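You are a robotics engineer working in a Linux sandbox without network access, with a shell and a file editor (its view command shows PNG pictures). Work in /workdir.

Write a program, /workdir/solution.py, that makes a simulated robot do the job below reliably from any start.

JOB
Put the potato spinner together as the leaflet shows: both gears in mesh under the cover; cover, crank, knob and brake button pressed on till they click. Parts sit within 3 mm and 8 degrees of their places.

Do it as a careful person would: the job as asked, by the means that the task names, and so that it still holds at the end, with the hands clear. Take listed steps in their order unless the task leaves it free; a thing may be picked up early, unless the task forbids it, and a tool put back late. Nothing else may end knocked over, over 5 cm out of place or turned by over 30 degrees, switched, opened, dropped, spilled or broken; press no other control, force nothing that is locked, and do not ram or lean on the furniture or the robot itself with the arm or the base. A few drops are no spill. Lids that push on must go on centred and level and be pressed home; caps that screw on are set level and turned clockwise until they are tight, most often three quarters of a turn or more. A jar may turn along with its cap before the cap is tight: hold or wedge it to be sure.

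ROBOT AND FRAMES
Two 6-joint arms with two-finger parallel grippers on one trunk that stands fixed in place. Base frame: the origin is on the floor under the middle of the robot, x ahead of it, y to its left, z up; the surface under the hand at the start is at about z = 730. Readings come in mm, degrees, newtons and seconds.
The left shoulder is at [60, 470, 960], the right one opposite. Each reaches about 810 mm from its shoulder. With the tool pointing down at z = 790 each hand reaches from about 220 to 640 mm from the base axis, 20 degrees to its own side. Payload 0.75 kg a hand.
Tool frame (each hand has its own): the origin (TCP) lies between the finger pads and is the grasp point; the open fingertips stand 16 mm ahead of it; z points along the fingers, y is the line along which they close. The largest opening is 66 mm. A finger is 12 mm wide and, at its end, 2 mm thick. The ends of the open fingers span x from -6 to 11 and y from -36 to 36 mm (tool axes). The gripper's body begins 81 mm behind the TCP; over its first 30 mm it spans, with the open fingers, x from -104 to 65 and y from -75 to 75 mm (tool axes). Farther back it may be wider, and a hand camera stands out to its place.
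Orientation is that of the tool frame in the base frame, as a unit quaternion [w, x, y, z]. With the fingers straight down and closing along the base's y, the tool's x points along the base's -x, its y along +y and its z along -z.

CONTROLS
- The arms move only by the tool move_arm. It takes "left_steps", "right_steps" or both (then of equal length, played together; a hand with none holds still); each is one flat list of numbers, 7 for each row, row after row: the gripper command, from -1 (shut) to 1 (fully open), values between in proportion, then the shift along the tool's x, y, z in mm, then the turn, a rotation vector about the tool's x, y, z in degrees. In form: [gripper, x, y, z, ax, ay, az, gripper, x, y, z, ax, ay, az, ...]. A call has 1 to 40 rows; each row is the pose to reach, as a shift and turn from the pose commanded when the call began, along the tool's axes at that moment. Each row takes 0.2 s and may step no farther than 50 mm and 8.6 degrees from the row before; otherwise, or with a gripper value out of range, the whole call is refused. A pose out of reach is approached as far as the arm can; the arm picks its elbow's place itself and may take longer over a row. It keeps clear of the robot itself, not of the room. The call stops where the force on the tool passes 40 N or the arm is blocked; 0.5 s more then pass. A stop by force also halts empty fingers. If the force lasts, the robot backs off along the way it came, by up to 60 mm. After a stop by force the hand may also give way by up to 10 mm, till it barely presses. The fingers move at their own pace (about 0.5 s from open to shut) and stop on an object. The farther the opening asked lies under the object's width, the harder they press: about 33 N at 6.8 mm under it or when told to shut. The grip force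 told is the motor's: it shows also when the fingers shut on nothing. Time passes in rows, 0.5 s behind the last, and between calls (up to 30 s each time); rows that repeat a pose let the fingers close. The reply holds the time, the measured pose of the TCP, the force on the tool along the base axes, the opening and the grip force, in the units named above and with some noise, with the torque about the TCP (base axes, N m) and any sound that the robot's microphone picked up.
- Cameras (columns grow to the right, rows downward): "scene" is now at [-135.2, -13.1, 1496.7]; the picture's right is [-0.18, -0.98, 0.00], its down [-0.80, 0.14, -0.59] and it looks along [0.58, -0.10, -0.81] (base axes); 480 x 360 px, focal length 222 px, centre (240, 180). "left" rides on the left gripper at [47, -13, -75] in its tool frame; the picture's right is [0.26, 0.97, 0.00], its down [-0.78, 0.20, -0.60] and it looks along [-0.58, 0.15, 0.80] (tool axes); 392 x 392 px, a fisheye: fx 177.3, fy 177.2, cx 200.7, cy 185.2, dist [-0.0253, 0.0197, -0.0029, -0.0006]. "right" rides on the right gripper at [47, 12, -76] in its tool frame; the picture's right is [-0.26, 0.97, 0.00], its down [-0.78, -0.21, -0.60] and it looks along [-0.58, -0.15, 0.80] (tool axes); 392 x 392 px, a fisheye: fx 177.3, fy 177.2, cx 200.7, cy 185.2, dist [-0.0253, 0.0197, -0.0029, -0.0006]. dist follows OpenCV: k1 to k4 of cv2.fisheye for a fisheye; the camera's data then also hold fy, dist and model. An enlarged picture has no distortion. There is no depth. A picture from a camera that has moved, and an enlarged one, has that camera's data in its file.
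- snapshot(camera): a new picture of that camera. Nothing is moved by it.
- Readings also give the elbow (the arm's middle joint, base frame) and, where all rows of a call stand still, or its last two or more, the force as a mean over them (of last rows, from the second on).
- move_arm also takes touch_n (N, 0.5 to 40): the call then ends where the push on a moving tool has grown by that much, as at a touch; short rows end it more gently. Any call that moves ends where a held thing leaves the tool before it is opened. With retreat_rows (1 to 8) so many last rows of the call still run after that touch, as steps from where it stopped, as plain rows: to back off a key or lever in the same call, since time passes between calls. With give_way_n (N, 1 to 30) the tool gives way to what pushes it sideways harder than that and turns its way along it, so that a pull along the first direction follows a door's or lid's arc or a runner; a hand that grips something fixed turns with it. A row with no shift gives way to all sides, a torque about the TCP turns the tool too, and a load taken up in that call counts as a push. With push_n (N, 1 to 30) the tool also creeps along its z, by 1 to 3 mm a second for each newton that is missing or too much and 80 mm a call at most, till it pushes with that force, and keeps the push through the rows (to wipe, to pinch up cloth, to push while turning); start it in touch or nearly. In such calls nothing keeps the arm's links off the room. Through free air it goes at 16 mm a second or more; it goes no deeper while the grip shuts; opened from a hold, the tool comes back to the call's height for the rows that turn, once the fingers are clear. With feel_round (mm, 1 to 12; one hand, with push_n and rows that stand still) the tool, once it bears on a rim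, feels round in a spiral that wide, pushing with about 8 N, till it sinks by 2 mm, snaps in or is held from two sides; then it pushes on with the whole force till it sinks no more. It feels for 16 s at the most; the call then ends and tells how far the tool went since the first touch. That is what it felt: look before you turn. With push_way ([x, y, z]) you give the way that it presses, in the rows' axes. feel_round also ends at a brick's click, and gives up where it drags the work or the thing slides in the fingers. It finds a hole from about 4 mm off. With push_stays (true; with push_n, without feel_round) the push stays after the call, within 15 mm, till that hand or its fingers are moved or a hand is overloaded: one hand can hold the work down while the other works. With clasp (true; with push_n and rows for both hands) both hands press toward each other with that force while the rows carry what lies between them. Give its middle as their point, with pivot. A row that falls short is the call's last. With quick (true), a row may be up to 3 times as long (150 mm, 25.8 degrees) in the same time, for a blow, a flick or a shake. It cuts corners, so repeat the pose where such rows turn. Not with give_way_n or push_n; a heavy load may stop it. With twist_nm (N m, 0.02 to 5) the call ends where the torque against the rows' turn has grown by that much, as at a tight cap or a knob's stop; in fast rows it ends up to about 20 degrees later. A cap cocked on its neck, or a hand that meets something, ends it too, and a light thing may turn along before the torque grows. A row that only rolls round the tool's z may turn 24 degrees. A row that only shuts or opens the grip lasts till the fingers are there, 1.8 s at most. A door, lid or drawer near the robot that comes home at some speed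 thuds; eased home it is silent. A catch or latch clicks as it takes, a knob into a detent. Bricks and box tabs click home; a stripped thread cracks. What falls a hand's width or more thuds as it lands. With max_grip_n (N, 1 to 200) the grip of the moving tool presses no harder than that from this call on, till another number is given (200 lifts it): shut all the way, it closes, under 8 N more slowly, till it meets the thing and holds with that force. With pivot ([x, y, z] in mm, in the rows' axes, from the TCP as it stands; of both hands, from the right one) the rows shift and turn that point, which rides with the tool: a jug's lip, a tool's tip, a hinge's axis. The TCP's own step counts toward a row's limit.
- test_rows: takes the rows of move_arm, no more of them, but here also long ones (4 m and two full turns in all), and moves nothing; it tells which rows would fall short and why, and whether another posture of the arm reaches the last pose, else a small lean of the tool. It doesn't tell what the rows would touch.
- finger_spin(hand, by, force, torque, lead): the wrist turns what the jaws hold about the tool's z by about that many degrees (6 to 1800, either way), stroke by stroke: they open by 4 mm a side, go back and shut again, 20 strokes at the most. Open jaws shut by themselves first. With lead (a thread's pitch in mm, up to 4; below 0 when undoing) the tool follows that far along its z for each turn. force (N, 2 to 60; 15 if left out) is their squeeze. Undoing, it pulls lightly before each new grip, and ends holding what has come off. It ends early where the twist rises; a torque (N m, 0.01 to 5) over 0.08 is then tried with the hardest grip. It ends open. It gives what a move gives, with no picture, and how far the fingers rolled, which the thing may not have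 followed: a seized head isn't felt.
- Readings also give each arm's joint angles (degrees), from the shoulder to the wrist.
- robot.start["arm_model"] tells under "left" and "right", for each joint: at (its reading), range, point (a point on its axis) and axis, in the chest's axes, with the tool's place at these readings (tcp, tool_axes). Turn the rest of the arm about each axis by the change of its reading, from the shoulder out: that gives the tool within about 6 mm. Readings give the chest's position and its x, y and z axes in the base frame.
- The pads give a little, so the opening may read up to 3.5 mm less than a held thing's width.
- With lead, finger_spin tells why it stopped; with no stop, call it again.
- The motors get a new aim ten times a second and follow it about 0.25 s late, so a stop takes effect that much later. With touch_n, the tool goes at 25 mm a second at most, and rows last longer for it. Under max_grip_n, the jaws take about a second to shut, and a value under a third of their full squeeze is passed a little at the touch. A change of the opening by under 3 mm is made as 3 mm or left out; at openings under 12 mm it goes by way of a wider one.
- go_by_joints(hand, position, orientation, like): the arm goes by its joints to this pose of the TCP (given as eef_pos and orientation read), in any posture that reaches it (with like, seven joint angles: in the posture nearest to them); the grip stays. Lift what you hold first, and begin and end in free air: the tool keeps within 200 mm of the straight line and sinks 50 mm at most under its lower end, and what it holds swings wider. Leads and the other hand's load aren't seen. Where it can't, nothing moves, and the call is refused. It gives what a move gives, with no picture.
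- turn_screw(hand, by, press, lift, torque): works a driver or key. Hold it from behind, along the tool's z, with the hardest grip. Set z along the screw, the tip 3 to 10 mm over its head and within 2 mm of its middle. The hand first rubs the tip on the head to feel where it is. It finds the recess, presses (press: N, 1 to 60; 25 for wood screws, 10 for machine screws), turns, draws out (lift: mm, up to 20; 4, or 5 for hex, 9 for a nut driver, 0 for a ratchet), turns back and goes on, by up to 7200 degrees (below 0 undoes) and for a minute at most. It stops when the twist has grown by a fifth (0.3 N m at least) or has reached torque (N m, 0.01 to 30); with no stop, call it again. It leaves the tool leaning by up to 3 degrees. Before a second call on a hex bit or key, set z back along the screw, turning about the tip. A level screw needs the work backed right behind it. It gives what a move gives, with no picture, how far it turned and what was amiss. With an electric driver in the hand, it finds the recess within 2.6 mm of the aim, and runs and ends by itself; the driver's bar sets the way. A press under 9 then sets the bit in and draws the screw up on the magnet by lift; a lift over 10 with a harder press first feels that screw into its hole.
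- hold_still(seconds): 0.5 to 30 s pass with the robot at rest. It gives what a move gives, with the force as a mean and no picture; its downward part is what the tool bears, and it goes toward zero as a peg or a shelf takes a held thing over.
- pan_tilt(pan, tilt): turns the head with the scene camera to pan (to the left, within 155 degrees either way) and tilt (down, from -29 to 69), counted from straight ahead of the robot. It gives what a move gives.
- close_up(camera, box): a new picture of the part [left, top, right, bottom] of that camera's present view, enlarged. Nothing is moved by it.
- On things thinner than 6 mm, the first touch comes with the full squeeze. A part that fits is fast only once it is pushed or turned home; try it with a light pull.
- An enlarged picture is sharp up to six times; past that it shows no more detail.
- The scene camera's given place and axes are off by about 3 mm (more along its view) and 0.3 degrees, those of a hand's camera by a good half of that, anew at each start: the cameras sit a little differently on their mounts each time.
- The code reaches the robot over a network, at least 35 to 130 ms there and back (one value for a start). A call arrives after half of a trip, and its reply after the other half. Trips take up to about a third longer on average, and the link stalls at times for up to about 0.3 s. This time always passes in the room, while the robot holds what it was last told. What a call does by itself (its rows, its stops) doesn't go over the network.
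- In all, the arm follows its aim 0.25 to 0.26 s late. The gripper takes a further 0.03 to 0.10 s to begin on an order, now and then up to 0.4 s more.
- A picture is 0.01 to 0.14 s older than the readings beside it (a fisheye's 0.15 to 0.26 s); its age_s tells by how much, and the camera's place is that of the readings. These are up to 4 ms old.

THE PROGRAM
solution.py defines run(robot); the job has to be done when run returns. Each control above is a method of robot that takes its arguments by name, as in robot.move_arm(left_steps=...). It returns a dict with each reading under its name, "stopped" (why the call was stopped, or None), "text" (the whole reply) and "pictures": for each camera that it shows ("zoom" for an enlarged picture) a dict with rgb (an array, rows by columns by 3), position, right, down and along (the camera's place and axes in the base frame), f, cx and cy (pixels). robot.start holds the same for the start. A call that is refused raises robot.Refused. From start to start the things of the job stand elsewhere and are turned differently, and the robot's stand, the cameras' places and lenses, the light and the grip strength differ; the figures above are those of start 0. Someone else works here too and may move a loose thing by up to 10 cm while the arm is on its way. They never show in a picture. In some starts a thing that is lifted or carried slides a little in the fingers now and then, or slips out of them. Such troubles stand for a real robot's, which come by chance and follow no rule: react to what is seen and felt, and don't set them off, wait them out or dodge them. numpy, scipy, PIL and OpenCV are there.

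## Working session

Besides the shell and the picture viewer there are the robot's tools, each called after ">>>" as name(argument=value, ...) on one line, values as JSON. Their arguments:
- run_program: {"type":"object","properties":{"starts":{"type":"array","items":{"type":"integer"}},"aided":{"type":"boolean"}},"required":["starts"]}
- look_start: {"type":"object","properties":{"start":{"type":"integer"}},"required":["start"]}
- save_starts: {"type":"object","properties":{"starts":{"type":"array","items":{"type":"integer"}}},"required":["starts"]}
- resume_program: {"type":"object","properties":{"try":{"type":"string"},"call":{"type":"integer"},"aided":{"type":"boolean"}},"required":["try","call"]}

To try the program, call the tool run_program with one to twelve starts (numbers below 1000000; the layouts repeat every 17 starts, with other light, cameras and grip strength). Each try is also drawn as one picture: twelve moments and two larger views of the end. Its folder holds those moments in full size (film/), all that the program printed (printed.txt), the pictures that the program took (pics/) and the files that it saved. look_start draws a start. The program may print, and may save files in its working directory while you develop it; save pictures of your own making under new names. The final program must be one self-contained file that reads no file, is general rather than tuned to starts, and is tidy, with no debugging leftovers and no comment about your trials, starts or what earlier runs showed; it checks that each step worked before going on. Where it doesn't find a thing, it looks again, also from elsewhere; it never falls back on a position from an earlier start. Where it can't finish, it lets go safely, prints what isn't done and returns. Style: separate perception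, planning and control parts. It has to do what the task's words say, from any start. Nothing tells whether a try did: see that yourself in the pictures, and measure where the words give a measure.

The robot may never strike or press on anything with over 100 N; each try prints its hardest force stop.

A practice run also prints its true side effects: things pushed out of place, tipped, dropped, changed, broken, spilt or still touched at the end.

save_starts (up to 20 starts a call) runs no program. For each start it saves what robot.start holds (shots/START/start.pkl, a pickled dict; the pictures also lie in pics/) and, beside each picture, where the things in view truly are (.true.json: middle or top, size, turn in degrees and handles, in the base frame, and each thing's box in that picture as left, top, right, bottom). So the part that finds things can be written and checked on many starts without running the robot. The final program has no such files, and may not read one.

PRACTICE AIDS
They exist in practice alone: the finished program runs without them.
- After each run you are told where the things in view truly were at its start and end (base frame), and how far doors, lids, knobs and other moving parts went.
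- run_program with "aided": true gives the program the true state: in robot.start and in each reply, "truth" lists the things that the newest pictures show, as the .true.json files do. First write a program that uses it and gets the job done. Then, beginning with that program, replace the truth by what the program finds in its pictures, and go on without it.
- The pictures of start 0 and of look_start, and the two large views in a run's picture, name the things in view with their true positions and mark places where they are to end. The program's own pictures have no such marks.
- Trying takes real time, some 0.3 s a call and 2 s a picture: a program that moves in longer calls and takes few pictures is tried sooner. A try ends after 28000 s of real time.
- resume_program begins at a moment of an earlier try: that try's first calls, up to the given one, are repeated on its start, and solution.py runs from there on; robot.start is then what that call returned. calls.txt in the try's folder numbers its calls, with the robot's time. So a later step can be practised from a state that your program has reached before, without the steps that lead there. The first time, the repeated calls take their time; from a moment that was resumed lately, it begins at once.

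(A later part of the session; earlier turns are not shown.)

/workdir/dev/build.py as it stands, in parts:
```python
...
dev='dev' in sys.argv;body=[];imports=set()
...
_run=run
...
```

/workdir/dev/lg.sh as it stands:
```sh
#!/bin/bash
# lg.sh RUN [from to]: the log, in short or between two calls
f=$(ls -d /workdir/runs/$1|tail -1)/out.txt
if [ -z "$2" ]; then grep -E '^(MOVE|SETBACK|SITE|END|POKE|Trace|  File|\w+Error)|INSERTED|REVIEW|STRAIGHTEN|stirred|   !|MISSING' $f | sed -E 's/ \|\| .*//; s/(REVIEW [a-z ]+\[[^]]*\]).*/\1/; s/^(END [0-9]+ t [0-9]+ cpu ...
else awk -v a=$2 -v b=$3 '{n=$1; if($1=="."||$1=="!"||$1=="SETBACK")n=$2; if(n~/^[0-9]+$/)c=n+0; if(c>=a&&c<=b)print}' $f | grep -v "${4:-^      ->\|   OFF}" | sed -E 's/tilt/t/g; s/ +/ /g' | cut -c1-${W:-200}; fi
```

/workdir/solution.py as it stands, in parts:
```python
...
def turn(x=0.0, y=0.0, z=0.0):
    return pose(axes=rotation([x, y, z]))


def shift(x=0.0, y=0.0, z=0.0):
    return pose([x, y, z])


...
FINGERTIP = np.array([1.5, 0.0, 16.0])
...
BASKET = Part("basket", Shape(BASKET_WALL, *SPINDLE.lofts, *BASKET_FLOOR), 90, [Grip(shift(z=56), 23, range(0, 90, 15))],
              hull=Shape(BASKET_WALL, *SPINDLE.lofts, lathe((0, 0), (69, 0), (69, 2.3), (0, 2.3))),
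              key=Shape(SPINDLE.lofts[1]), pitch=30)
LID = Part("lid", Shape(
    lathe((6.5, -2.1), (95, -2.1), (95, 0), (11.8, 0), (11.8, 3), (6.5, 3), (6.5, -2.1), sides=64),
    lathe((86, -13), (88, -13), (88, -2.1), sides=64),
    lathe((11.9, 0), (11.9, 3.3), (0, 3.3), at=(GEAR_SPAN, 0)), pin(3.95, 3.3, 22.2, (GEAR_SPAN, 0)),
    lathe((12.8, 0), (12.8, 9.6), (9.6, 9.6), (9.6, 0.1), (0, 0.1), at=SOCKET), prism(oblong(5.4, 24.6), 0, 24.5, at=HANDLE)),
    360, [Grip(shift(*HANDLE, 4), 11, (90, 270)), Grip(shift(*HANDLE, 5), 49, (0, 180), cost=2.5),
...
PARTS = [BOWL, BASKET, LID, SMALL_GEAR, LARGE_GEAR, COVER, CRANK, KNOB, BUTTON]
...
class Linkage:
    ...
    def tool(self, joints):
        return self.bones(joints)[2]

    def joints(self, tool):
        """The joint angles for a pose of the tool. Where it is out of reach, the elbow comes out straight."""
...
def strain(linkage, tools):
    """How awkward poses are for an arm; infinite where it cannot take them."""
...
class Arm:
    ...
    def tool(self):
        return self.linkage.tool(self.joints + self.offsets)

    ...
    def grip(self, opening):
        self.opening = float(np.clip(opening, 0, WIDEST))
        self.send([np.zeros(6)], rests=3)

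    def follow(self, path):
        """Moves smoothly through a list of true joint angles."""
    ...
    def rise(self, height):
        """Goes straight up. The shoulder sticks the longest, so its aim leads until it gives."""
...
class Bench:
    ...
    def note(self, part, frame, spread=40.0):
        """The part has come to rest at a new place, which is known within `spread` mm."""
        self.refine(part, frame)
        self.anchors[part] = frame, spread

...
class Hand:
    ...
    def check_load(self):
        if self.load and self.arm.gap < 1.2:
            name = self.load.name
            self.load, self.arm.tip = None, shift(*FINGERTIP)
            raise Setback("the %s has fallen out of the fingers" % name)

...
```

```bash
cd /workdir; for f in runs/0{29,30,31,33,37}_*/out.txt; do grep -B12 'held thing left' $f | grep -E '^MOVE|left the tool' | sed -E 's/tilt.*> / > /; s/stopped in/ /; s/the commanded.*//; s/ +/ /g' | cut -c1-150 | sed "s|^|$(basename $(dirname $f)) |"; done
```

```text
030_start12  ! 581 l [371. -27. 886.] F [-1. 2. 2.] row 2 (left hand): the held thing left the tool; 
030_start8 MOVE cover left final w53 0.6 [321.1 277.4 751.4] > [400.6 -4.4 851.1] tilt [ 3.5 -9.3] yaw 110.4
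030_start8  ! 610 l [318. 277. 868.] F [ 2. -1. 1.] row 7 (left hand): the held thing left the tool; 
031_start38 MOVE lid right final w11 3.6 [ 493.9 -323.4 765. ] > [409.6 36.2 850.6] tilt [18.4 6.7] yaw -160.1
031_start38  ! 275 r [ 490. -325. 857.] F [-4. -1. -0.] row 5 (right hand): the held thing left the tool; 
031_start38 MOVE crank right final w26 0.6 [ 300.8 -284.5 750.7] > [449.3 -64.3 873.7] tilt [-0.5 9.9] yaw 93.0
031_start38  ! 643 r [ 306. -280. 854.] F [-2. -2. 0.] row 8 (right hand): the held thing left the tool; 
033_start107 MOVE crank right stop w26 4.8 [504.5 -54.2 751.6] > [406.2 -58.5 750.6] tilt [-13.9 13.9] yaw -45.0
033_start107  ! 133 r [495. -62. 797.] F [ 3. 2. -0.] row 6 (right hand): the held thing left the tool; 
033_start107 MOVE crank left final w26 1.4 [406.3 -52.5 750.6] > [445. 203.3 750.6] tilt [ -0. -19.6] yaw 90.0
033_start107  ! 221 l [398. -41. 872.] F [-7. 10. -0.] row 7 (left hand): the held thing left the tool; 
033_start107 MOVE crank left final w26 3.6 [443.1 206.3 750.6] > [448.1 -40.7 874.8] tilt [ 6.3 -27.9] yaw 102.7
033_start107  ! 864 l [445. 201. 827.] F [ 0. -0. 1.] row 4 (left hand): the held thing left the tool; 
033_start112 MOVE crank left final w26 0.0 [420.4 287.5 749. ] > [360.3 53.5 873.2] tilt [-0. 0.] yaw 145.1
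033_start112  ! 749 l [420. 276. 832.] F [-0. 0. 0.] row 6 (left hand): the held thing left the tool; 
037_start120 MOVE cover left final w53 0.0 [427.4 258.2 751. ] > [344.5 71.7 850. ] tilt [0. 0.] yaw -150.7
037_start120  ! 584 l [424. 257. 837.] F [ 2. -1. 0.] row 4 (left hand): the held thing left the tool; 
```

```bash
cd /workdir; cat > dev/s_drop.py <<'E'
import random
rng=random.Random(int(dev.R.start['left_eef_pos'][0]*100+dev.R.start['right_eef_pos'][1]*7))
todo={p.name for p in PARTS[1:] if rng.random()<(0.3 if p in (BASKET,LID) else 0.55)}
dev.note('   ! TODO',todo)
trav=Hand.travel
def travel(self,tool):
    if self.load and self.load.name in todo:
        part=self.load;todo.discard(part.name);arm=self.arm
        h=rng.uniform(40,100);arm.rise(h)
        t=rng.uniform(-25,25)*(part not in (BASKET,LID))
        goal=arm.tool@shift(*FINGERTIP)@turn(y=t)@shift(*-FINGERTIP)
        if np.isfinite(strain(arm.linkage,goal)):arm.follow([arm.linkage.joints(goal)])
        arm.grip(arm.gap+10);arm.grip(0);dev.note('   ! DROPPED',part.name,round(h),round(t))
        self.check_load()
    trav(self,tool)
Hand.travel=travel
_run(dev.R)
E
python dev/build.py dev dev/s_drop.py; tail -12 solution.py
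```

```text
import sys,types;sys.path.insert(0,'/workdir/dev');cv2.setNumThreads(1)
_m=types.ModuleType('whole');_m.__dict__.update(globals())
for _n in ['a_geometry', 'd0_rig', 'b_shapes', 'd_parts', 'c_fit', 'g_sight', 'g_survey', 'e_linkage', 'f_space', 'i_plan', 'h_arm', 'j_hand', 'k_job']+['whole']:sys.modules[_n]=_m
for _v in list(globals().values()):
    if isinstance(_v,type) and _v.__module__==__name__:_v.__module__='whole'
import hooks as dev,rec,traceback
_run=run
def run(robot):
    dev.R=rec.Rec(robot)
    try:exec(open('/workdir/dev/s_drop.py').read(),globals())
    except Exception:rec.P(traceback.format_exc());raise
    finally:dev.close()
```

>>> run_program(starts=[126,127,128,129,130,131,132,133,134,135], aided=true)

```text
start 126: the program ran to its end; ended at 1503 s after 1218 calls; force stops 0; side effects: none; picture: runs/038_start126/film.png
truly, at the start (base frame, mm): spinner bowl middle [578.0, 76.0, 777.0], turned -86.0 degrees; spinner basket middle [573.0, 362.0, 782.0], turned -93.0 degrees; spinner lid middle [540.0, -177.0, 749.0], turned -168.0 degrees; small gear middle [569.0, 219.0, 738.0], turned 133.0 degrees; large gear middle [422.0, 133.0, 747.0], turned -178.0 degrees; gear cover middle [374.0, 268.0, 742.0], turned 130.0 degrees; spinner crank middle [334.0, -143.0, 744.0], turned -52.0 degrees; crank knob middle [348.0, 55.0, 743.0], turned -95.0 degrees; brake button middle [304.0, 166.0, 742.0], turned 21.0 degrees; yellow silk gerbera middle [435.0, -412.0, 759.0], turned 106.0 degrees
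truly, at the end (base frame, mm): spinner bowl middle [393.0, 22.0, 777.0], turned -144.0 degrees; spinner basket middle [394.0, 22.0, 793.0], turned -31.0 degrees; spinner lid middle [394.0, 22.0, 835.0], turned -121.0 degrees; gear cover middle [379.0, -4.0, 841.0], turned -122.0 degrees; spinner crank middle [361.0, -36.0, 868.0], turned -118.0 degrees; crank knob middle [349.0, -59.0, 882.0], turned -174.0 degrees; brake button middle [347.0, 64.0, 841.0], turned -20.0 degrees; yellow silk gerbera middle [380.0, -472.0, 759.0], turned -74.0 degrees; yellow silk gerbera middle [490.0, -472.0, 759.0], turned -74.0 degrees; yellow silk gerbera middle [435.0, -412.0, 759.0], turned 106.0 degrees; wooden flower rest middle [490.0, -442.0, 746.0], turned -90.0 degrees; yellow silk gerbera middle [545.0, -412.0, 759.0], turned 106.0 degrees; yellow silk gerbera middle [600.0, -472.0, 759.0], turned -74.0 degrees; marble foot middle [500.0, -685.0, 745.0], turned 0.0 degrees; glass flower tube middle [370.0, -828.0, 785.0], turned -90.0 degrees; glass flower tube middle [430.0, -828.0, 785.0], turned -90.0 degrees
Setback: the crank has fallen out of the fingers.
Setback: the knob has fallen out of the fingers.
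Setback: the small gear has fallen out of the fingers.
Setback: the cover has fallen out of the fingers.
Setback: the knob is not on its seat.
The spinner is together.

start 127: the program ran to its end; ended at 2441 s after 1970 calls; force stops 0; side effects: none; picture: runs/038_start127/film.png
truly, at the start (base frame, mm): spinner bowl middle [505.0, 115.0, 777.0], turned -104.0 degrees; spinner basket middle [520.0, 369.0, 782.0], turned 6.0 degrees; spinner lid middle [596.0, -163.0, 749.0], turned -88.0 degrees; small gear middle [273.0, 110.0, 738.0], turned -77.0 degrees; large gear middle [304.0, 196.0, 747.0], turned -96.0 degrees; gear cover middle [324.0, 307.0, 742.0], turned 87.0 degrees; spinner crank middle [412.0, -183.0, 744.0], turned -66.0 degrees; crank knob middle [428.0, -37.0, 743.0], turned -75.0 degrees; brake button middle [298.0, 29.0, 742.0], turned 136.0 degrees; yellow silk gerbera middle [385.0, -412.0, 759.0], turned 106.0 degrees
truly, at the end (base frame, mm): spinner bowl middle [411.0, 1.0, 777.0], turned 135.0 degrees; spinner basket middle [411.0, 2.0, 793.0], turned -152.0 degrees; spinner lid middle [410.0, 3.0, 835.0], turned -75.0 degrees; large gear middle [422.0, -42.0, 849.0], turned 18.0 degrees; gear cover middle [419.0, -26.0, 841.0], turned -80.0 degrees; spinner crank middle [429.0, -62.0, 868.0], turned -72.0 degrees; crank knob middle [437.0, -86.0, 882.0], turned 141.0 degrees; brake button middle [347.0, -2.0, 841.0], turned -131.0 degrees; yellow silk gerbera middle [330.0, -472.0, 759.0], turned -74.0 degrees; yellow silk gerbera middle [440.0, -472.0, 759.0], turned -74.0 degrees; yellow silk gerbera middle [385.0, -412.0, 759.0], turned 106.0 degrees; wooden flower rest middle [440.0, -442.0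, 746.0], turned -90.0 degrees; yellow silk gerbera middle [495.0, -412.0, 759.0], turned 106.0 degrees; yellow silk gerbera middle [550.0, -472.0, 759.0], turned -74.0 degrees; marble foot middle [450.0, -685.0, 745.0], turned 0.0 degrees; glass flower tube middle [320.0, -828.0, 785.0], turned -90.0 degrees
Setback: the small gear has fallen out of the fingers.
Setback: the lid has fallen out of the fingers.
Setback: the crank has fallen out of the fingers.
Setback: the knob is not on its seat.
Setback: the brake button does not go on.
Setback: the brake button does not go on.
Setback: the brake button does not go on.
Setback: the brake button does not go on.
Setback: the brake button does not go on.
The spinner is together.

start 128: the program ran to its end; ended at 1767 s after 1327 calls; force stops 0; side effects: none; picture: runs/038_start128/film.png
truly, at the start (base frame, mm): spinner bowl middle [507.0, 53.0, 777.0], turned -19.0 degrees; spinner basket middle [542.0, 286.0, 782.0], turned -88.0 degrees; spinner lid middle [531.0, -196.0, 749.0], turned -91.0 degrees; small gear middle [314.0, -341.0, 738.0], turned -12.0 degrees; large gear middle [313.0, 159.0, 747.0], turned -49.0 degrees; gear cover middle [321.0, 302.0, 742.0], turned -151.0 degrees; spinner crank middle [340.0, -154.0, 744.0], turned -105.0 degrees; crank knob middle [348.0, 42.0, 743.0], turned 100.0 degrees; brake button middle [362.0, -277.0, 742.0], turned -96.0 degrees; yellow silk gerbera middle [385.0, -462.0, 759.0], turned 106.0 degrees; yellow silk gerbera middle [495.0, -462.0, 759.0], turned 106.0 degrees; wooden flower rest middle [440.0, -492.0, 746.0], turned -90.0 degrees; spinner leaflet middle [767.0, 77.0, 863.0], turned -94.0 degrees
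truly, at the end (base frame, mm): spinner bowl middle [345.0, 26.0, 777.0], turned -78.0 degrees; spinner basket middle [346.0, 26.0, 793.0], turned -68.0 degrees; spinner lid middle [346.0, 27.0, 835.0], turned 16.0 degrees; small gear middle [351.0, -295.0, 738.0], turned -22.0 degrees; large gear middle [394.0, 208.0, 747.0], turned -76.0 degrees; gear cover middle [321.0, 302.0, 742.0], turned -151.0 degrees; spinner crank middle [340.0, -154.0, 744.0], turned -105.0 degrees; crank knob middle [306.0, 177.0, 742.0], turned 26.0 degrees; brake button middle [367.0, -270.0, 742.0], turned -100.0 degrees; yellow silk gerbera middle [330.0, -522.0, 759.0], turned -74.0 degrees; yellow silk gerbera middle [385.0, -462.0, 759.0], turned 106.0 degrees; yellow silk gerbera middle [440.0, -522.0, 759.0], turned -74.0 degrees; wooden flower rest middle [440.0, -492.0, 746.0], turned -90.0 degrees; yellow silk gerbera middle [495.0, -462.0, 759.0], turned 106.0 degrees; yellow silk gerbera middle [550.0, -522.0, 759.0], turned -74.0 degrees; marble foot middle [450.0, -735.0, 745.0], turned 0.0 degrees
Setback: the large gear is not where it was.
Setback: the large gear has fallen out of the fingers.
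Setback: the knob has fallen out of the fingers.
Setback: the lid has fallen out of the fingers.
Setback: the small gear has fallen out of the fingers.
Setback: the small gear does not go on.
Setback: the small gear has slipped in the fingers.
Setback: the small gear does not go on.
Setback: the small gear is nowhere to be seen.
Setback: the small gear does not go on.
Giving up: the small gear does not go on.
Not done: the small gear is not on; the large gear is not on; the cover is not on; the crank is not on; the knob is not on; the brake button is not on.

start 129: the program ran to its end; ended at 1187 s after 898 calls; force stops 0; side effects: none; picture: runs/038_start129/film.png
truly, at the start (base frame, mm): spinner bowl middle [586.0, 109.0, 777.0], turned 85.0 degrees; spinner basket middle [566.0, 357.0, 782.0], turned 178.0 degrees; spinner lid middle [540.0, -123.0, 749.0], turned 93.0 degrees; small gear middle [342.0, -143.0, 738.0], turned -140.0 degrees; large gear middle [421.0, 238.0, 747.0], turned -109.0 degrees; gear cover middle [373.0, 374.0, 742.0], turned 136.0 degrees; spinner crank middle [438.0, 92.0, 744.0], turned -71.0 degrees; crank knob middle [379.0, 87.0, 743.0], turned 53.0 degrees; brake button middle [381.0, 19.0, 742.0], turned 7.0 degrees; yellow silk gerbera middle [435.0, -412.0, 759.0], turned 106.0 degrees; yellow silk gerbera middle [545.0, -412.0, 759.0], turned 106.0 degrees
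truly, at the end (base frame, mm): spinner bowl middle [538.0, 110.0, 777.0], turned 6.0 degrees; spinner basket middle [539.0, 110.0, 793.0], turned 20.0 degrees; spinner lid middle [540.0, 110.0, 835.0], turned -160.0 degrees; small gear middle [380.0, -95.0, 738.0], turned 70.0 degrees; large gear middle [421.0, 238.0, 747.0], turned -109.0 degrees; gear cover middle [373.0, 374.0, 742.0], turned 136.0 degrees; spinner crank middle [353.0, -285.0, 744.0], turned -61.0 degrees; crank knob middle [413.0, -227.0, 743.0], turned -159.0 degrees; brake button middle [443.0, 27.0, 742.0], turned 179.0 degrees; yellow silk gerbera middle [380.0, -472.0, 759.0], turned -74.0 degrees; yellow silk gerbera middle [490.0, -472.0, 759.0], turned -74.0 degrees; yellow silk gerbera middle [435.0, -412.0, 759.0], turned 106.0 degrees; wooden flower rest middle [490.0, -442.0, 746.0], turned -90.0 degrees; yellow silk gerbera middle [545.0, -412.0, 759.0], turned 106.0 degrees; marble foot middle [500.0, -685.0, 745.0], turned 0.0 degrees; yellow silk gerbera middle [600.0, -472.0, 759.0], turned -74.0 degrees
Setback: the crank has fallen out of the fingers.
Setback: the arm fell short.
Setback: the brake button has fallen out of the fingers.
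Setback: the brake button cannot be moved aside.
Setback: the large gear cannot be moved aside.
Setback: the lid has fallen out of the fingers.
Setback: the small gear has fallen out of the fingers.
Setback: the small gear is not where it was.
Setback: the small gear is not where it was.
Setback: the small gear is not where it was.
Setback: the small gear is not where it was.
Setback: the small gear is not where it was.
Giving up: the small gear is not where it was.
Not done: the small gear is not on; the large gear is not on; the cover is not on; the crank is not on; the knob is not on; the brake button is not on.

start 130: the program ran to its end; ended at 1537 s after 1202 calls; force stops 0; side effects: none; picture: runs/038_start130/film.png
truly, at the start (base frame, mm): spinner bowl middle [473.0, 72.0, 777.0], turned -92.0 degrees; spinner basket middle [515.0, 314.0, 782.0], turned -133.0 degrees; spinner lid middle [473.0, -140.0, 749.0], turned -92.0 degrees; small gear middle [321.0, -181.0, 738.0], turned 8.0 degrees; large gear middle [313.0, 115.0, 747.0], turned 143.0 degrees; gear cover middle [305.0, 332.0, 742.0], turned -44.0 degrees; spinner crank middle [298.0, -53.0, 744.0], turned 154.0 degrees; crank knob middle [328.0, -241.0, 743.0], turned 8.0 degrees; brake button middle [544.0, -337.0, 742.0], turned -100.0 degrees; yellow silk gerbera middle [385.0, -462.0, 759.0], turned 106.0 degrees; yellow silk gerbera middle [495.0, -462.0, 759.0], turned 106.0 degrees; wooden flower rest middle [440.0, -492.0, 746.0], turned -90.0 degrees
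truly, at the end (base frame, mm): spinner bowl middle [350.0, 46.0, 777.0], turned -122.0 degrees; spinner basket middle [350.0, 47.0, 793.0], turned -130.0 degrees; spinner lid middle [350.0, 46.0, 835.0], turned 50.0 degrees; gear cover middle [369.0, 69.0, 841.0], turned 51.0 degrees; spinner crank middle [394.0, 97.0, 868.0], turned 48.0 degrees; crank knob middle [411.0, 116.0, 882.0], turned -156.0 degrees; brake button middle [389.0, -3.0, 841.0], turned -109.0 degrees; yellow silk gerbera middle [330.0, -522.0, 759.0], turned -74.0 degrees; yellow silk gerbera middle [385.0, -462.0, 759.0], turned 106.0 degrees; yellow silk gerbera middle [440.0, -522.0, 759.0], turned -74.0 degrees; wooden flower rest middle [440.0, -492.0, 746.0], turned -90.0 degrees; yellow silk gerbera middle [495.0, -462.0, 759.0], turned 106.0 degrees; yellow silk gerbera middle [550.0, -522.0, 759.0], turned -74.0 degrees; marble foot middle [450.0, -735.0, 745.0], turned 0.0 degrees
Setback: the crank has fallen out of the fingers.
Setback: the small gear has fallen out of the fingers.
Setback: the brake button has fallen out of the fingers.
The spinner is together.

start 131: the program ran to its end; ended at 1569 s after 1248 calls; force stops 0; side effects: none; picture: runs/038_start131/film.png
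truly, at the start (base frame, mm): spinner bowl middle [494.0, 43.0, 777.0], turned -16.0 degrees; spinner basket middle [541.0, 292.0, 782.0], turned -173.0 degrees; spinner lid middle [547.0, -232.0, 749.0], turned -11.0 degrees; small gear middle [250.0, 91.0, 738.0], turned 13.0 degrees; large gear middle [273.0, 229.0, 747.0], turned -75.0 degrees; gear cover middle [280.0, 346.0, 742.0], turned -150.0 degrees; spinner crank middle [316.0, -205.0, 744.0], turned 37.0 degrees; crank knob middle [316.0, 7.0, 743.0], turned -144.0 degrees; brake button middle [306.0, 114.0, 742.0], turned 27.0 degrees; yellow silk gerbera middle [385.0, -462.0, 759.0], turned 106.0 degrees
truly, at the end (base frame, mm): spinner bowl middle [380.0, -37.0, 777.0], turned -76.0 degrees; spinner basket middle [381.0, -38.0, 793.0], turned 71.0 degrees; spinner lid middle [381.0, -38.0, 835.0], turned 161.0 degrees; gear cover middle [353.0, -28.0, 841.0], turned 163.0 degrees; spinner crank middle [317.0, -16.0, 868.0], turned 160.0 degrees; crank knob middle [294.0, -7.0, 882.0], turned -44.0 degrees; brake button middle [413.0, 17.0, 841.0], turned 114.0 degrees; yellow silk gerbera middle [330.0, -522.0, 759.0], turned -74.0 degrees; yellow silk gerbera middle [385.0, -462.0, 759.0], turned 106.0 degrees; yellow silk gerbera middle [440.0, -522.0, 759.0], turned -74.0 degrees; wooden flower rest middle [440.0, -492.0, 746.0], turned -90.0 degrees; yellow silk gerbera middle [495.0, -462.0, 759.0], turned 106.0 degrees; yellow silk gerbera middle [550.0, -522.0, 759.0], turned -74.0 degrees; marble foot middle [450.0, -735.0, 745.0], turned 0.0 degrees
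Setback: the knob has fallen out of the fingers.
Setback: the basket has fallen out of the fingers.
Setback: the small gear has fallen out of the fingers.
Setback: the large gear has fallen out of the fingers.
Setback: the cover has fallen out of the fingers.
Setback: the crank has fallen out of the fingers.
Setback: the brake button has fallen out of the fingers.
Setback: the brake button is not where it was.
The spinner is together.

start 132: the program ran to its end; ended at 1457 s after 1151 calls; force stops 0; side effects: none; picture: runs/038_start132/film.png
truly, at the start (base frame, mm): spinner bowl middle [572.0, -8.0, 777.0], turned -83.0 degrees; spinner basket middle [555.0, 221.0, 782.0], turned -102.0 degrees; spinner lid middle [577.0, -226.0, 749.0], turned 93.0 degrees; small gear middle [420.0, 16.0, 738.0], turned 101.0 degrees; large gear middle [378.0, 100.0, 747.0], turned -89.0 degrees; gear cover middle [367.0, 256.0, 742.0], turned 18.0 degrees; spinner crank middle [382.0, -116.0, 744.0], turned 78.0 degrees; crank knob middle [379.0, -286.0, 743.0], turned 174.0 degrees; brake button middle [395.0, -357.0, 742.0], turned -48.0 degrees; yellow silk gerbera middle [435.0, -512.0, 759.0], turned 106.0 degrees; yellow silk gerbera middle [545.0, -512.0, 759.0], turned 106.0 degrees
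truly, at the end (base frame, mm): spinner bowl middle [433.0, 17.0, 777.0], turned -97.0 degrees; spinner basket middle [433.0, 16.0, 793.0], turned -90.0 degrees; spinner lid middle [434.0, 16.0, 835.0], turned 90.0 degrees; large gear middle [434.0, 62.0, 849.0], turned -88.0 degrees; gear cover middle [434.0, 46.0, 841.0], turned 92.0 degrees; spinner crank middle [409.0, -128.0, 741.0], turned 99.0 degrees; crank knob middle [379.0, -286.0, 743.0], turned 174.0 degrees; brake button middle [395.0, -357.0, 742.0], turned -48.0 degrees; yellow silk gerbera middle [435.0, -512.0, 759.0], turned 106.0 degrees; yellow silk gerbera middle [380.0, -572.0, 759.0], turned -74.0 degrees; wooden flower rest middle [490.0, -542.0, 746.0], turned -90.0 degrees; yellow silk gerbera middle [490.0, -572.0, 759.0], turned -74.0 degrees; yellow silk gerbera middle [545.0, -512.0, 759.0], turned 106.0 degrees; yellow silk gerbera middle [600.0, -572.0, 759.0], turned -74.0 degrees
Setback: the crank has fallen out of the fingers.
Setback: there is no way to get hold of the crank.
Setback: there is no way to get hold of the crank.
Setback: the crank cannot be moved aside.
Setback: the lid has fallen out of the fingers.
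Setback: the small gear does not go on.
Setback: the small gear does not go on.
Setback: the cover has fallen out of the fingers.
Setback: there is no way to get hold of the crank.
Setback: there is no way to get hold of the crank.
Setback: there is no way to get hold of the crank.
Setback: there is no way to get hold of the crank.
Setback: there is no way to get hold of the crank.
Setback: there is no way to get hold of the crank.
Giving up: there is no way to get hold of the crank.
Not done: the crank is not on; the knob is not on; the brake button is not on.

start 133: the program ran to its end; ended at 1689 s after 1257 calls; force stops 0; side effects: none; picture: runs/038_start133/film.png
truly, at the start (base frame, mm): spinner bowl middle [558.0, 82.0, 777.0], turned -128.0 degrees; spinner basket middle [591.0, 338.0, 782.0], turned -160.0 degrees; spinner lid middle [593.0, -210.0, 749.0], turned -100.0 degrees; small gear middle [443.0, -162.0, 738.0], turned -163.0 degrees; large gear middle [352.0, 92.0, 747.0], turned 41.0 degrees; gear cover middle [382.0, 290.0, 742.0], turned 169.0 degrees; spinner crank middle [425.0, -289.0, 744.0], turned -5.0 degrees; crank knob middle [410.0, -78.0, 743.0], turned 179.0 degrees; brake button middle [328.0, -65.0, 742.0], turned -50.0 degrees; yellow silk gerbera middle [435.0, -462.0, 759.0], turned 106.0 degrees; yellow silk gerbera middle [545.0, -462.0, 759.0], turned 106.0 degrees
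truly, at the end (base frame, mm): spinner bowl middle [396.0, 78.0, 777.0], turned -168.0 degrees; spinner basket middle [396.0, 78.0, 793.0], turned 110.0 degrees; spinner lid middle [397.0, 78.0, 835.0], turned 20.0 degrees; gear cover middle [425.0, 89.0, 841.0], turned 20.0 degrees; spinner crank middle [461.0, 101.0, 868.0], turned 19.0 degrees; crank knob middle [485.0, 110.0, 882.0], turned -159.0 degrees; brake button middle [407.0, 16.0, 841.0], turned 75.0 degrees; yellow silk gerbera middle [380.0, -522.0, 759.0], turned -74.0 degrees; yellow silk gerbera middle [435.0, -464.0, 759.0], turned 105.0 degrees; yellow silk gerbera middle [490.0, -522.0, 759.0], turned -74.0 degrees; wooden flower rest middle [490.0, -492.0, 746.0], turned -90.0 degrees; yellow silk gerbera middle [545.0, -462.0, 759.0], turned 106.0 degrees; yellow silk gerbera middle [600.0, -522.0, 759.0], turned -74.0 degrees; marble foot middle [500.0, -735.0, 745.0], turned 0.0 degrees
Setback: the lid has fallen out of the fingers.
Setback: the cover has fallen out of the fingers.
Setback: the crank has fallen out of the fingers.
Setback: the brake button has fallen out of the fingers.
The spinner is together.

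start 134: the program ran to its end; ended at 1543 s after 1291 calls; force stops 0; side effects: none; picture: runs/038_start134/film.png
truly, at the start (base frame, mm): spinner bowl middle [495.0, 51.0, 777.0], turned 110.0 degrees; spinner basket middle [520.0, 350.0, 782.0], turned -180.0 degrees; spinner lid middle [536.0, -234.0, 749.0], turned 13.0 degrees; small gear middle [314.0, -64.0, 738.0], turned 12.0 degrees; large gear middle [304.0, 132.0, 747.0], turned -92.0 degrees; gear cover middle [341.0, 298.0, 742.0], turned 163.0 degrees; spinner crank middle [306.0, 30.0, 744.0], turned 141.0 degrees; crank knob middle [279.0, -195.0, 743.0], turned -142.0 degrees; brake button middle [377.0, -140.0, 742.0], turned -9.0 degrees; yellow silk gerbera middle [385.0, -462.0, 759.0], turned 106.0 degrees; yellow silk gerbera middle [495.0, -462.0, 759.0], turned 106.0 degrees
truly, at the end (base frame, mm): spinner bowl middle [467.0, -1.0, 777.0], turned 3.0 degrees; spinner basket middle [468.0, -1.0, 793.0], turned 101.0 degrees; spinner lid middle [469.0, -1.0, 835.0], turned 100.0 degrees; large gear middle [460.0, 44.0, 849.0], turned 10.0 degrees; gear cover middle [463.0, 29.0, 841.0], turned 100.0 degrees; spinner crank middle [457.0, 66.0, 868.0], turned 100.0 degrees; crank knob middle [452.0, 91.0, 882.0], turned -43.0 degrees; brake button middle [532.0, -1.0, 841.0], turned -76.0 degrees; yellow silk gerbera middle [330.0, -522.0, 759.0], turned -74.0 degrees; yellow silk gerbera middle [385.0, -462.0, 759.0], turned 106.0 degrees; yellow silk gerbera middle [440.0, -522.0, 759.0], turned -74.0 degrees; wooden flower rest middle [440.0, -492.0, 746.0], turned -90.0 degrees; yellow silk gerbera middle [495.0, -462.0, 759.0], turned 106.0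 degrees; yellow silk gerbera middle [550.0, -522.0, 759.0], turned -74.0 degrees; marble foot middle [450.0, -735.0, 745.0], turned 0.0 degrees
Setback: the bowl is not where it was.
Setback: the small gear has fallen out of the fingers.
Setback: the large gear has fallen out of the fingers.
Setback: the cover has fallen out of the fingers.
Setback: the crank has fallen out of the fingers.
Setback: the knob has fallen out of the fingers.
The spinner is together.

start 135: the program ran to its end; ended at 279 s after 222 calls; force stops 0; side effects: none; picture: runs/038_start135/film.png
truly, at the start (base frame, mm): spinner bowl middle [541.0, 146.0, 777.0], turned 165.0 degrees; spinner basket middle [571.0, 362.0, 782.0], turned -88.0 degrees; spinner lid middle [552.0, -106.0, 749.0], turned -76.0 degrees; small gear middle [377.0, -76.0, 738.0], turned 10.0 degrees; large gear middle [366.0, 232.0, 747.0], turned -93.0 degrees; gear cover middle [405.0, 395.0, 742.0], turned 78.0 degrees; spinner crank middle [341.0, -5.0, 744.0], turned 23.0 degrees; crank knob middle [343.0, -180.0, 743.0], turned 74.0 degrees; brake button middle [384.0, 118.0, 742.0], turned -162.0 degrees; yellow silk gerbera middle [435.0, -362.0, 759.0], turned 106.0 degrees; yellow silk gerbera middle [545.0, -362.0, 759.0], turned 106.0 degrees
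truly, at the end (base frame, mm): spinner bowl middle [541.0, 146.0, 777.0], turned 165.0 degrees; spinner basket middle [571.0, 362.0, 782.0], turned -88.0 degrees; spinner lid middle [552.0, -106.0, 749.0], turned -76.0 degrees; small gear middle [351.0, -92.0, 738.0], turned -140.0 degrees; large gear middle [366.0, 232.0, 747.0], turned -93.0 degrees; gear cover middle [405.0, 395.0, 742.0], turned 78.0 degrees; spinner crank middle [341.0, -5.0, 744.0], turned 23.0 degrees; crank knob middle [343.0, -180.0, 743.0], turned 74.0 degrees; brake button middle [384.0, 118.0, 742.0], turned -162.0 degrees; yellow silk gerbera middle [380.0, -422.0, 759.0], turned -74.0 degrees; yellow silk gerbera middle [490.0, -422.0, 759.0], turned -74.0 degrees; wooden flower rest middle [490.0, -392.0, 746.0], turned -90.0 degrees; yellow silk gerbera middle [435.0, -362.0, 759.0], turned 106.0 degrees; marble foot middle [500.0, -635.0, 745.0], turned 0.0 degrees; glass flower tube middle [370.0, -778.0, 785.0], turned -90.0 degrees; yellow silk gerbera middle [600.0, -422.0, 759.0], turned -74.0 degrees
Setback: the small gear has fallen out of the fingers.
Setback: the small gear is nowhere to be seen.
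Setback: the small gear is nowhere to be seen.
Setback: the small gear cannot be moved aside.
Setback: the crank cannot be moved aside.
Setback: the brake button cannot be moved aside.
Giving up: the brake button cannot be moved aside.
Not done: the basket is not on; the lid is not on; the small gear is not on; the large gear is not on; the cover is not on; the crank is not on; the knob is not on; the brake button is not on.
```

```bash
cd /workdir; dev/lg.sh 038_start127 | tail -n +12 | grep -v stirred | cut -c1-150
```

```text
MOVE basket left final w23 0.3 [521.9 367.1 801.6] t [-2.9 8.5] yaw -69.9 > [411.3 -0.8 814.1] t [ 5.7 -8.1] yaw 125.0
 INSERTED basket [-1.2 0.5 0.1 2.8 1.7 0.4]
 REVIEW basket [ 0. 0. 0.1 -0.2 -0. 0. ]
MOVE lid right final w11 3.8 [ 590.3 -114.9 764.5] t [19.6 0.3] yaw -178.9 > [386.4 49.8 850.6] t [18.3 6.9] yaw -159.4
 ! 427 r [ 589. -112. 884.] F [15. 12. -1.] heard: thud
 ! DROPPED lid 78 0
SETBACK 428 the lid has fallen out of the fingers
MOVE lid right final w11 5.6 [ 589.8 -111.8 764.6] t [19.6 0.6] yaw -178.1 > [392.2 49.5 851.5] t [18.5 6.4] yaw -161.1
 INSERTED lid [ 0.6 1. -1. 0. 0. -0.2]
 REVIEW lid [ 0. 0. -1.4 0.2 -0.2 0. ]
MOVE small gear left final w33 0.7 [401.8 224.2 748.1] t [-9.6 -2.6] yaw 15.1 > [412.8 -1.5 850.1] t [ 5.5 -8.3] yaw 123.2
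 INSERTED small gear [ 1.3 -0.9 2.9 -0. -0.2 0.1]
 REVIEW small gear [-1. 0.4 3.2 -0.6 0.4 0.6]
MOVE large gear left final w20 1.8 [304.3 189.9 760.4] t [-19.2 -3. ] yaw 7.9 > [423.3 -42.4 861.3] t [ 11.3 -16. ] yaw 125.2
 INSERTED large gear [ 0.2 -1.3 2. -0.3 0.4 -0.3]
 REVIEW large gear [ 1.1 -1.4 2.4 0.2 -0.2 13.8]
MOVE cover left final w53 0.7 [321.6 274.1 751.5] t [1.1 9.9] yaw -93.4 > [407. -3.8 851.1] t [ 3.6 -9.3] yaw 111.4
 INSERTED cover [ 3. -2.5 3.8 -2.9 -1.7 2.9]
 REVIEW cover [ 0.2 -1.5 3.2 -3.2 1.4 2.2]
POKE cover right 0.2984454833457127
POKE cover right 0.3536673823492105
 ! 791 r [423. -23. 871.] F [ 5. 7. 24.] heard: snap
MOVE crank right final w26 1.1 [ 401.5 -173. 751.4] t [-2.5 19.3] yaw -82.6 > [429.1 -50.3 874.8] t [-6.1 18.6] yaw -71.9
 ! 843 r [ 405. -173. 865.] F [-1. -2. -3.] heard: thud
 ! DROPPED crank 84 3
SETBACK 844 the crank has fallen out of the fingers
MOVE crank right final w26 1.2 [ 399.7 -185.3 749.6] t [-15.4 12.2] yaw 141.6 > [429.9 -51.3 872.4] t [-6.6 18.4] yaw 109.7
 INSERTED crank [ 0.9 1.4 3.6 0.6 -0.1 0.3]
 REVIEW crank [ 0.1 0.4 3.5 -0.5 0.4 -0.3]
POKE crank right 0.21658532677611136
 ! 942 r [433. -44. 889.] F [ 3. 2. 22.] heard: snap
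MOVE knob right final w27 4.7 [ 329.6 -239.1 753.7] t [-8.3 30.9] yaw -75.0 > [447.6 -80.6 899.9] t [ 39.6 -18.9] yaw -25.5
 INSERTED knob [ 2.9 -0.3 0.4 -0.1 -0.7 -0. ]
 REVIEW knob [-5.8 -4.8 1.3 0.9 0.1 0. ]
SETBACK 1020 the knob is not on its seat
 MISSING knob knob [458, -79] y164 t2 z865
 REVIEW knob [-0. 0.2 3. 1.3 -0.3 -0. ]
POKE knob right 0.2876303510541848
 ! 1049 r [459. -79. 917.] F [ 1. -8. 13.] heard: snap
MOVE brake button right final w24 0.1 [ 460.6 -270.5 757. ] t [ 0. -0.] yaw 180.0 > [353.6 -13.8 856. ] t [ 0. -0.] yaw 109.3
 INSERTED brake button [ 1.4 2.3 8. 0.9 -0.2 -0.1]
 INSERTED brake button [ 1.6 2.8 7.2 0.7 -0.5 -0.3]
 INSERTED brake button [ 1.7 2.2 7.5 1.1 -0.5 -0.1]
SETBACK 1182 the brake button does not go on
MOVE brake button right final w24 0.3 [ 463.7 -269.7 757.9] t [ 0.1 -0.1] yaw -179.9 > [354.1 -16.1 859.5] t [0. 0.] yaw 98.4
 INSERTED brake button [ 1.5 1.3 7.1 0.4 -0.5 0.2]
 INSERTED brake button [-0.2 1.4 6.6 -0. -0.6 0. ]
 INSERTED brake button [ 3. 4.8 6.3 -0.2 -0.7 -0.1]
SETBACK 1331 the brake button does not go on
MOVE brake button right final w24 0.7 [ 467.9 -265.2 757.5] t [-9.9 0. ] yaw 180.0 > [355.9 -15.3 860.5] t [-3.7 9.2] yaw 111.8
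 INSERTED brake button [ 2.8 3.1 9.1 0.8 -0.7 -0.1]
 INSERTED brake button [ 3.1 4.4 8.4 0.6 -0.3 -0.1]
 INSERTED brake button [ 1.9 3.5 8.8 0.2 -0.4 -0. ]
SETBACK 1485 the brake button does not go on
MOVE brake button right final w24 0.4 [ 465.3 -261. 758.1] t [0. 9.9] yaw -90.0 > [354.1 -13.6 858.9] t [-3.8 9.2] yaw -67.5
 INSERTED brake button [ 3. 4.8 7.8 0.5 -0.5 -0.2]
 INSERTED brake button [ 1.4 3.2 7.4 0.3 -0.5 -0.2]
 INSERTED brake button [ 1.1 1.8 7.3 0.2 -0.4 0.1]
SETBACK 1647 the brake button does not go on
MOVE brake button right final w24 0.4 [ 464.2 -259. 758.1] t [1.3 9.9] yaw -97.5 > [354.3 -6.8 860.1] t [-2.6 9.6] yaw -75.0
 INSERTED brake button [ 1.9 1.9 8. 0.1 -0.2 0. ]
 INSERTED brake button [ 2.9 3.5 7.9 0.2 -0.3 -0. ]
 INSERTED brake button [-0.5 -0.7 6.3 -0.7 -0.2 -0.1]
SETBACK 1789 the brake button does not go on
MOVE brake button right final w24 1.5 [ 466.7 -256. 758.1] t [1.3 9.9] yaw -97.5 > [353.3 -9.2 859.4] t [-2.9 9.5] yaw -72.8
 ! 1870 r [353. -5. 857.] F [2. 2. 8.] heard: snap
 INSERTED brake button [-0.7 1.1 -0.9 -0.5 0. 0.1]
 REVIEW brake button [-0.5 -0.3 1. -0.8 0.3 -0. ]
STRAIGHTEN right 18.4 lid [412, 2] y-72 t0 z816 | crank [439, -59] y-55 t2 z852
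STRAIGHTEN right 8.3 lid [411, 2] y-73 t0 z816 | crank [434, -61] y-65 t2 z852
STRAIGHTEN right 5.8 lid [410, 3] y-74 t0 z816 | crank [431, -62] y-68 t2 z852
STRAIGHTEN right 3.3 lid [410, 3] y-74 t0 z816 | crank [429, -62] y-71 t2 z852
STRAIGHTEN right 2.8 lid [410, 3] y-75 t0 z816 | crank [429, -62] y-72 t2 z852
END 1970 t 2441 cpu 125
```

```bash
cd /workdir; grep -E 'REVIEW|SETBACK' runs/038_start127/out.txt | sed -E 's/bowl \[.*\| lid/ lid/; s/ +/ /g' | cut -c1-260 | tail -n +6 | head -9; dev/lg.sh 038_start127 585 800 '^      ->\|   OFF' | grep -v '^ \. ' | cut -c1-150
```

```text
 REVIEW large gear [ 1.1 -1.4 2.4 0.2 -0.2 13.8] lid [412, 0] y-69 t0 z816 | small gear [411, 0] y112 t0 z832 | large gear [428, -43] y34 t0 z832
 REVIEW cover [ 0.2 -1.5 3.2 -3.2 1.4 2.2] lid [412, 0] y-69 t0 z816 | small gear [411, 0] y111 t0 z832 | large gear [429, -43] y37 t0 z832 | cover [424, -30] y-66 t4 z827
SETBACK 844 the crank has fallen out of the fingers || lid [412, 0] y-69 t0 z816 | small gear [412, 0] y110 t0 z832 | large gear [428, -42] y36 t0 z832 | cover [424, -27] y-74 t0 z829 | crank [415, -183] y-23 t0 z730 | knob [328, -220] y168 t84 z725 | brake bu
 REVIEW crank [ 0.1 0.4 3.5 -0.5 0.4 -0.3] lid [412, 0] y-69 t0 z816 | small gear [412, 0] y111 t0 z832 | large gear [429, -42] y36 t0 z832 | cover [424, -27] y-74 t0 z829 | crank [441, -59] y-54 t0 z855
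 REVIEW knob [-5.8 -4.8 1.3 0.9 0.1 0. ] lid [412, 0] y-69 t0 z816 | small gear [412, 0] y109 t0 z832 | large gear [429, -42] y39 t2 z831 | cover [424, -27] y-74 t0 z829 | crank [442, -59] y-52 t2 z852 | knob [458, -79] y164 t2 z865
SETBACK 1020 the knob is not on its seat || lid [412, 0] y-69 t0 z816 | small gear [412, 0] y109 t0 z832 | large gear [429, -42] y39 t2 z831 | cover [424, -27] y-74 t0 z829 | crank [442, -59] y-52 t2 z852 | knob [458, -79] y164 t2 z865 | brake button [463, -26
 REVIEW knob [-0. 0.2 3. 1.3 -0.3 -0. ] lid [412, 0] y-69 t0 z816 | small gear [412, 0] y109 t0 z832 | large gear [429, -42] y39 t2 z831 | cover [424, -27] y-74 t0 z829 | crank [442, -59] y-52 t2 z852 | knob [458, -79] y164 t2 z865
SETBACK 1182 the brake button does not go on || lid [411, 2] y-69 t0 z816 | small gear [411, 1] y106 t0 z832 | large gear [428, -41] y39 t2 z831 | cover [423, -26] y-74 t0 z829 | crank [441, -58] y-51 t2 z852 | knob [457, -78] y162 t2 z864 | brake button [353,
SETBACK 1331 the brake button does not go on || lid [411, 2] y-69 t0 z816 | small gear [412, 1] y106 t0 z832 | large gear [428, -41] y39 t2 z831 | cover [424, -26] y-74 t0 z829 | crank [442, -58] y-51 t2 z852 | knob [458, -78] y162 t2 z864 | brake button [356,
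585 LOOK v98 t 740 cpu 49
MOVE large gear left final w20 1.8 [304.3 189.9 760.4] t [-19.2 -3. ] yaw 7.9 > [423.3 -42.4 861.3] t [ 11.3 -16. ] yaw 125.2
588 l sight lid v99 score 0.77 n 385 share 1.00 [407.6 -1.4 826.1] t [-0.2 -0.3] yaw -69.4 d [-1. 0.1 -2.9 0.3 -0.2 0. ]
 key [0.79 0.4 0.32 0.32 0.35 0.44]
591 l sight large gear v100 score 0.80 n 883 share 1.00 [301.9 190.4 729.4] t [-0. -0.] yaw 83.9 d [-0.2 1. -1.9 0.3 0.2 0.9]
601 l sight large gear v101 score 0.78 n 553 share 0.96 [301.6 189.9 728.8] t [ 0. -0.] yaw 83.9 d [ 0. -0.4 -0.7 -0. 0. -0. ]
 down [ 0.2 0.1 0.6 -0.2 0.3 0.2] [ 1. -2. 2.]
 gap 18.4
619 l held large gear v102 score 0.77 n 454 [302. 188.3 751. ] t [-0.2 0.5] yaw 173.3 d [-0. -1.2 0. -0. -0.1 -0.3] gap 18.4
622 l held large gear v103 score 0.78 n 408 [428.1 -35.6 891. ] t [ 0.2 -3.5] yaw -67.9 d [ -0.5 1. -11.6 3. 0.3 0.7] gap 10.9
630 l sight lid v104 score 0.77 n 332 share 0.77 [407.6 -2.1 826.9] t [-0.3 -0.2] yaw -69.7 d [ 0.1 -0.7 0.5 -0.1 -0.1 -0.4]
631 l held large gear v105 score 0.79 n 423 [424.4 -42.7 858. ] t [0.3 0.2] yaw -69.3 d [ 0.2 -0.1 -0.2 -0.1 0.1 0. ] gap 10.9
653 l held large gear v106 score 0.77 n 420 [423.7 -46.4 832.2] t [0.4 0.3] yaw -70.2 d [-0.8 0.1 0.2 0.1 0.6 -0.2] gap 10.9
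 INSERTED large gear [ 0.2 -1.3 2. -0.3 0.4 -0.3]
664 l sight lid v107 score 0.73 n 615 share 1.00 [406.1 -1.6 826.8] t [ 0.1 -0. ] yaw -68.6 d [-1.4 0.6 -0.3 -0.2 0.3 1. ]
 key [0.38 0.75 0.37 0.35 0.33 0.32]
665 l sight large gear v108 score 0.78 n 568 share 1.00 [423.9 -45.6 832.3] t [0.2 0.1] yaw -55.2 d [ 1.1 -1.4 2.4 0.2 -0.2 13.8]
 REVIEW large gear [ 1.1 -1.4 2.4 0.2 -0.2 13.8] bowl [411, 1] y136 t0 z730 | basket [412, 0] y-159 t0 z741 | lid [412, 0] y-69 t0 z816 | small gear [
== checkpoint 665 large gear []
668 LOOK v109 t 837 cpu 54
MOVE cover left final w53 0.7 [321.6 274.1 751.5] t [1.1 9.9] yaw -93.4 > [407. -3.8 851.1] t [ 3.6 -9.3] yaw 111.4
671 l sight lid v110 score 0.76 n 713 share 0.96 [408. -3.6 827.9] t [-0.5 0.2] yaw -68.3 d [ 1.9 -2. -1.1 -0.2 -0.5 0.3]
674 l sight cover v111 score 0.79 n 437 share 1.00 [322. 316.5 729. ] t [-0.7 0.5] yaw 87.2 d [-2.5 -0.9 -0.5 -0.5 -0.2 0.8]
681 l sight cover v112 score 0.77 n 519 share 1.00 [321.8 316.4 729. ] t [0.2 0.5] yaw 87.1 d [-0. -0.6 -0.1 0. 0.9 0. ]
 down [-0.1 -0.4 0.9 -0.4 -0.1 0.3] [-3. 4. 3.]
 gap 50.0
695 l held cover v113 score 0.70 n 381 [322.5 316.6 751.9] t [-0.9 0.3] yaw 86.9 d [-0.3 0. -0.8 0.3 -0.8 -0.3] gap 50.0
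698 l held cover v114 score 0.78 n 371 [422.8 -42.2 893.4] t [-0.8 -0.4] yaw -68.6 d [-1.4 -0.3 -0. -0.1 -0.8 -0.7] gap 50.0
705 l sight lid v115 score 0.79 n 271 share 0.32 [406.8 -2.5 827.3] t [-0.7 0.9] yaw -67.7 d [-1.2 1. -0.7 -0.7 -0.2 0.6]
706 l held cover v116 score 0.78 n 375 [425.8 -46.3 854. ] t [-0.3 -0.5] yaw -67.1 d [ 0.7 -0.8 -0.4 0.1 -0.1 1.4] gap 51.3
725 l held cover v117 score 0.79 n 336 [427.1 -47.3 832. ] t [-1.8 2.8] yaw -64.9 d [ 2.7 -1.6 2.5 -2.6 -1.5 2.8] gap 50.7
 INSERTED cover [ 3. -2.5 3.8 -2.9 -1.7 2.9]
735 l sight lid v118 score 0.62 n 419 share 1.00 [408.5 -3.3 828.6] t [0.4 0.5] yaw -68.0 d [ 1.7 -0.9 1.2 0.3 1. -0.3]
736 l sight cover v119 score 0.79 n 406 share 0.95 [425.9 -47.2 832. ] t [2.4 3. ] yaw -65.7 d [ 0.2 -1.5 3.2 -3.2 1.4 2.2]
 REVIEW cover [ 0.2 -1.5 3.2 -3.2 1.4 2.2] bowl [411, 1] y136 t0 z730 | basket [412, 0] y-159 t0 z741 | lid [412, 0] y-69 t0 z816 | small gear [411, 0
739 LOOK v120 t 924 cpu 58
POKE cover right 0.2984454833457127
742 r sight lid v121 score 0.66 n 487 share 0.90 [414.7 -5.5 828.1] t [ 1.2 -0.3] yaw -68.7 d [ 6.2 -2.2 -0.9 0.3 1.2 -0.7]
POKE cover right 0.3536673823492105
769 r sight lid v122 score 0.66 n 492 share 0.92 [412.9 -5. 827.9] t [-0.2 -0. ] yaw -70.4 d [-2. 0.4 -1.1 0. -0.2 -1.6]
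 ! 791 r [423. -23. 871.] F [ 5. 7. 24.] heard: snap
== checkpoint 798 cover ['cover']
```

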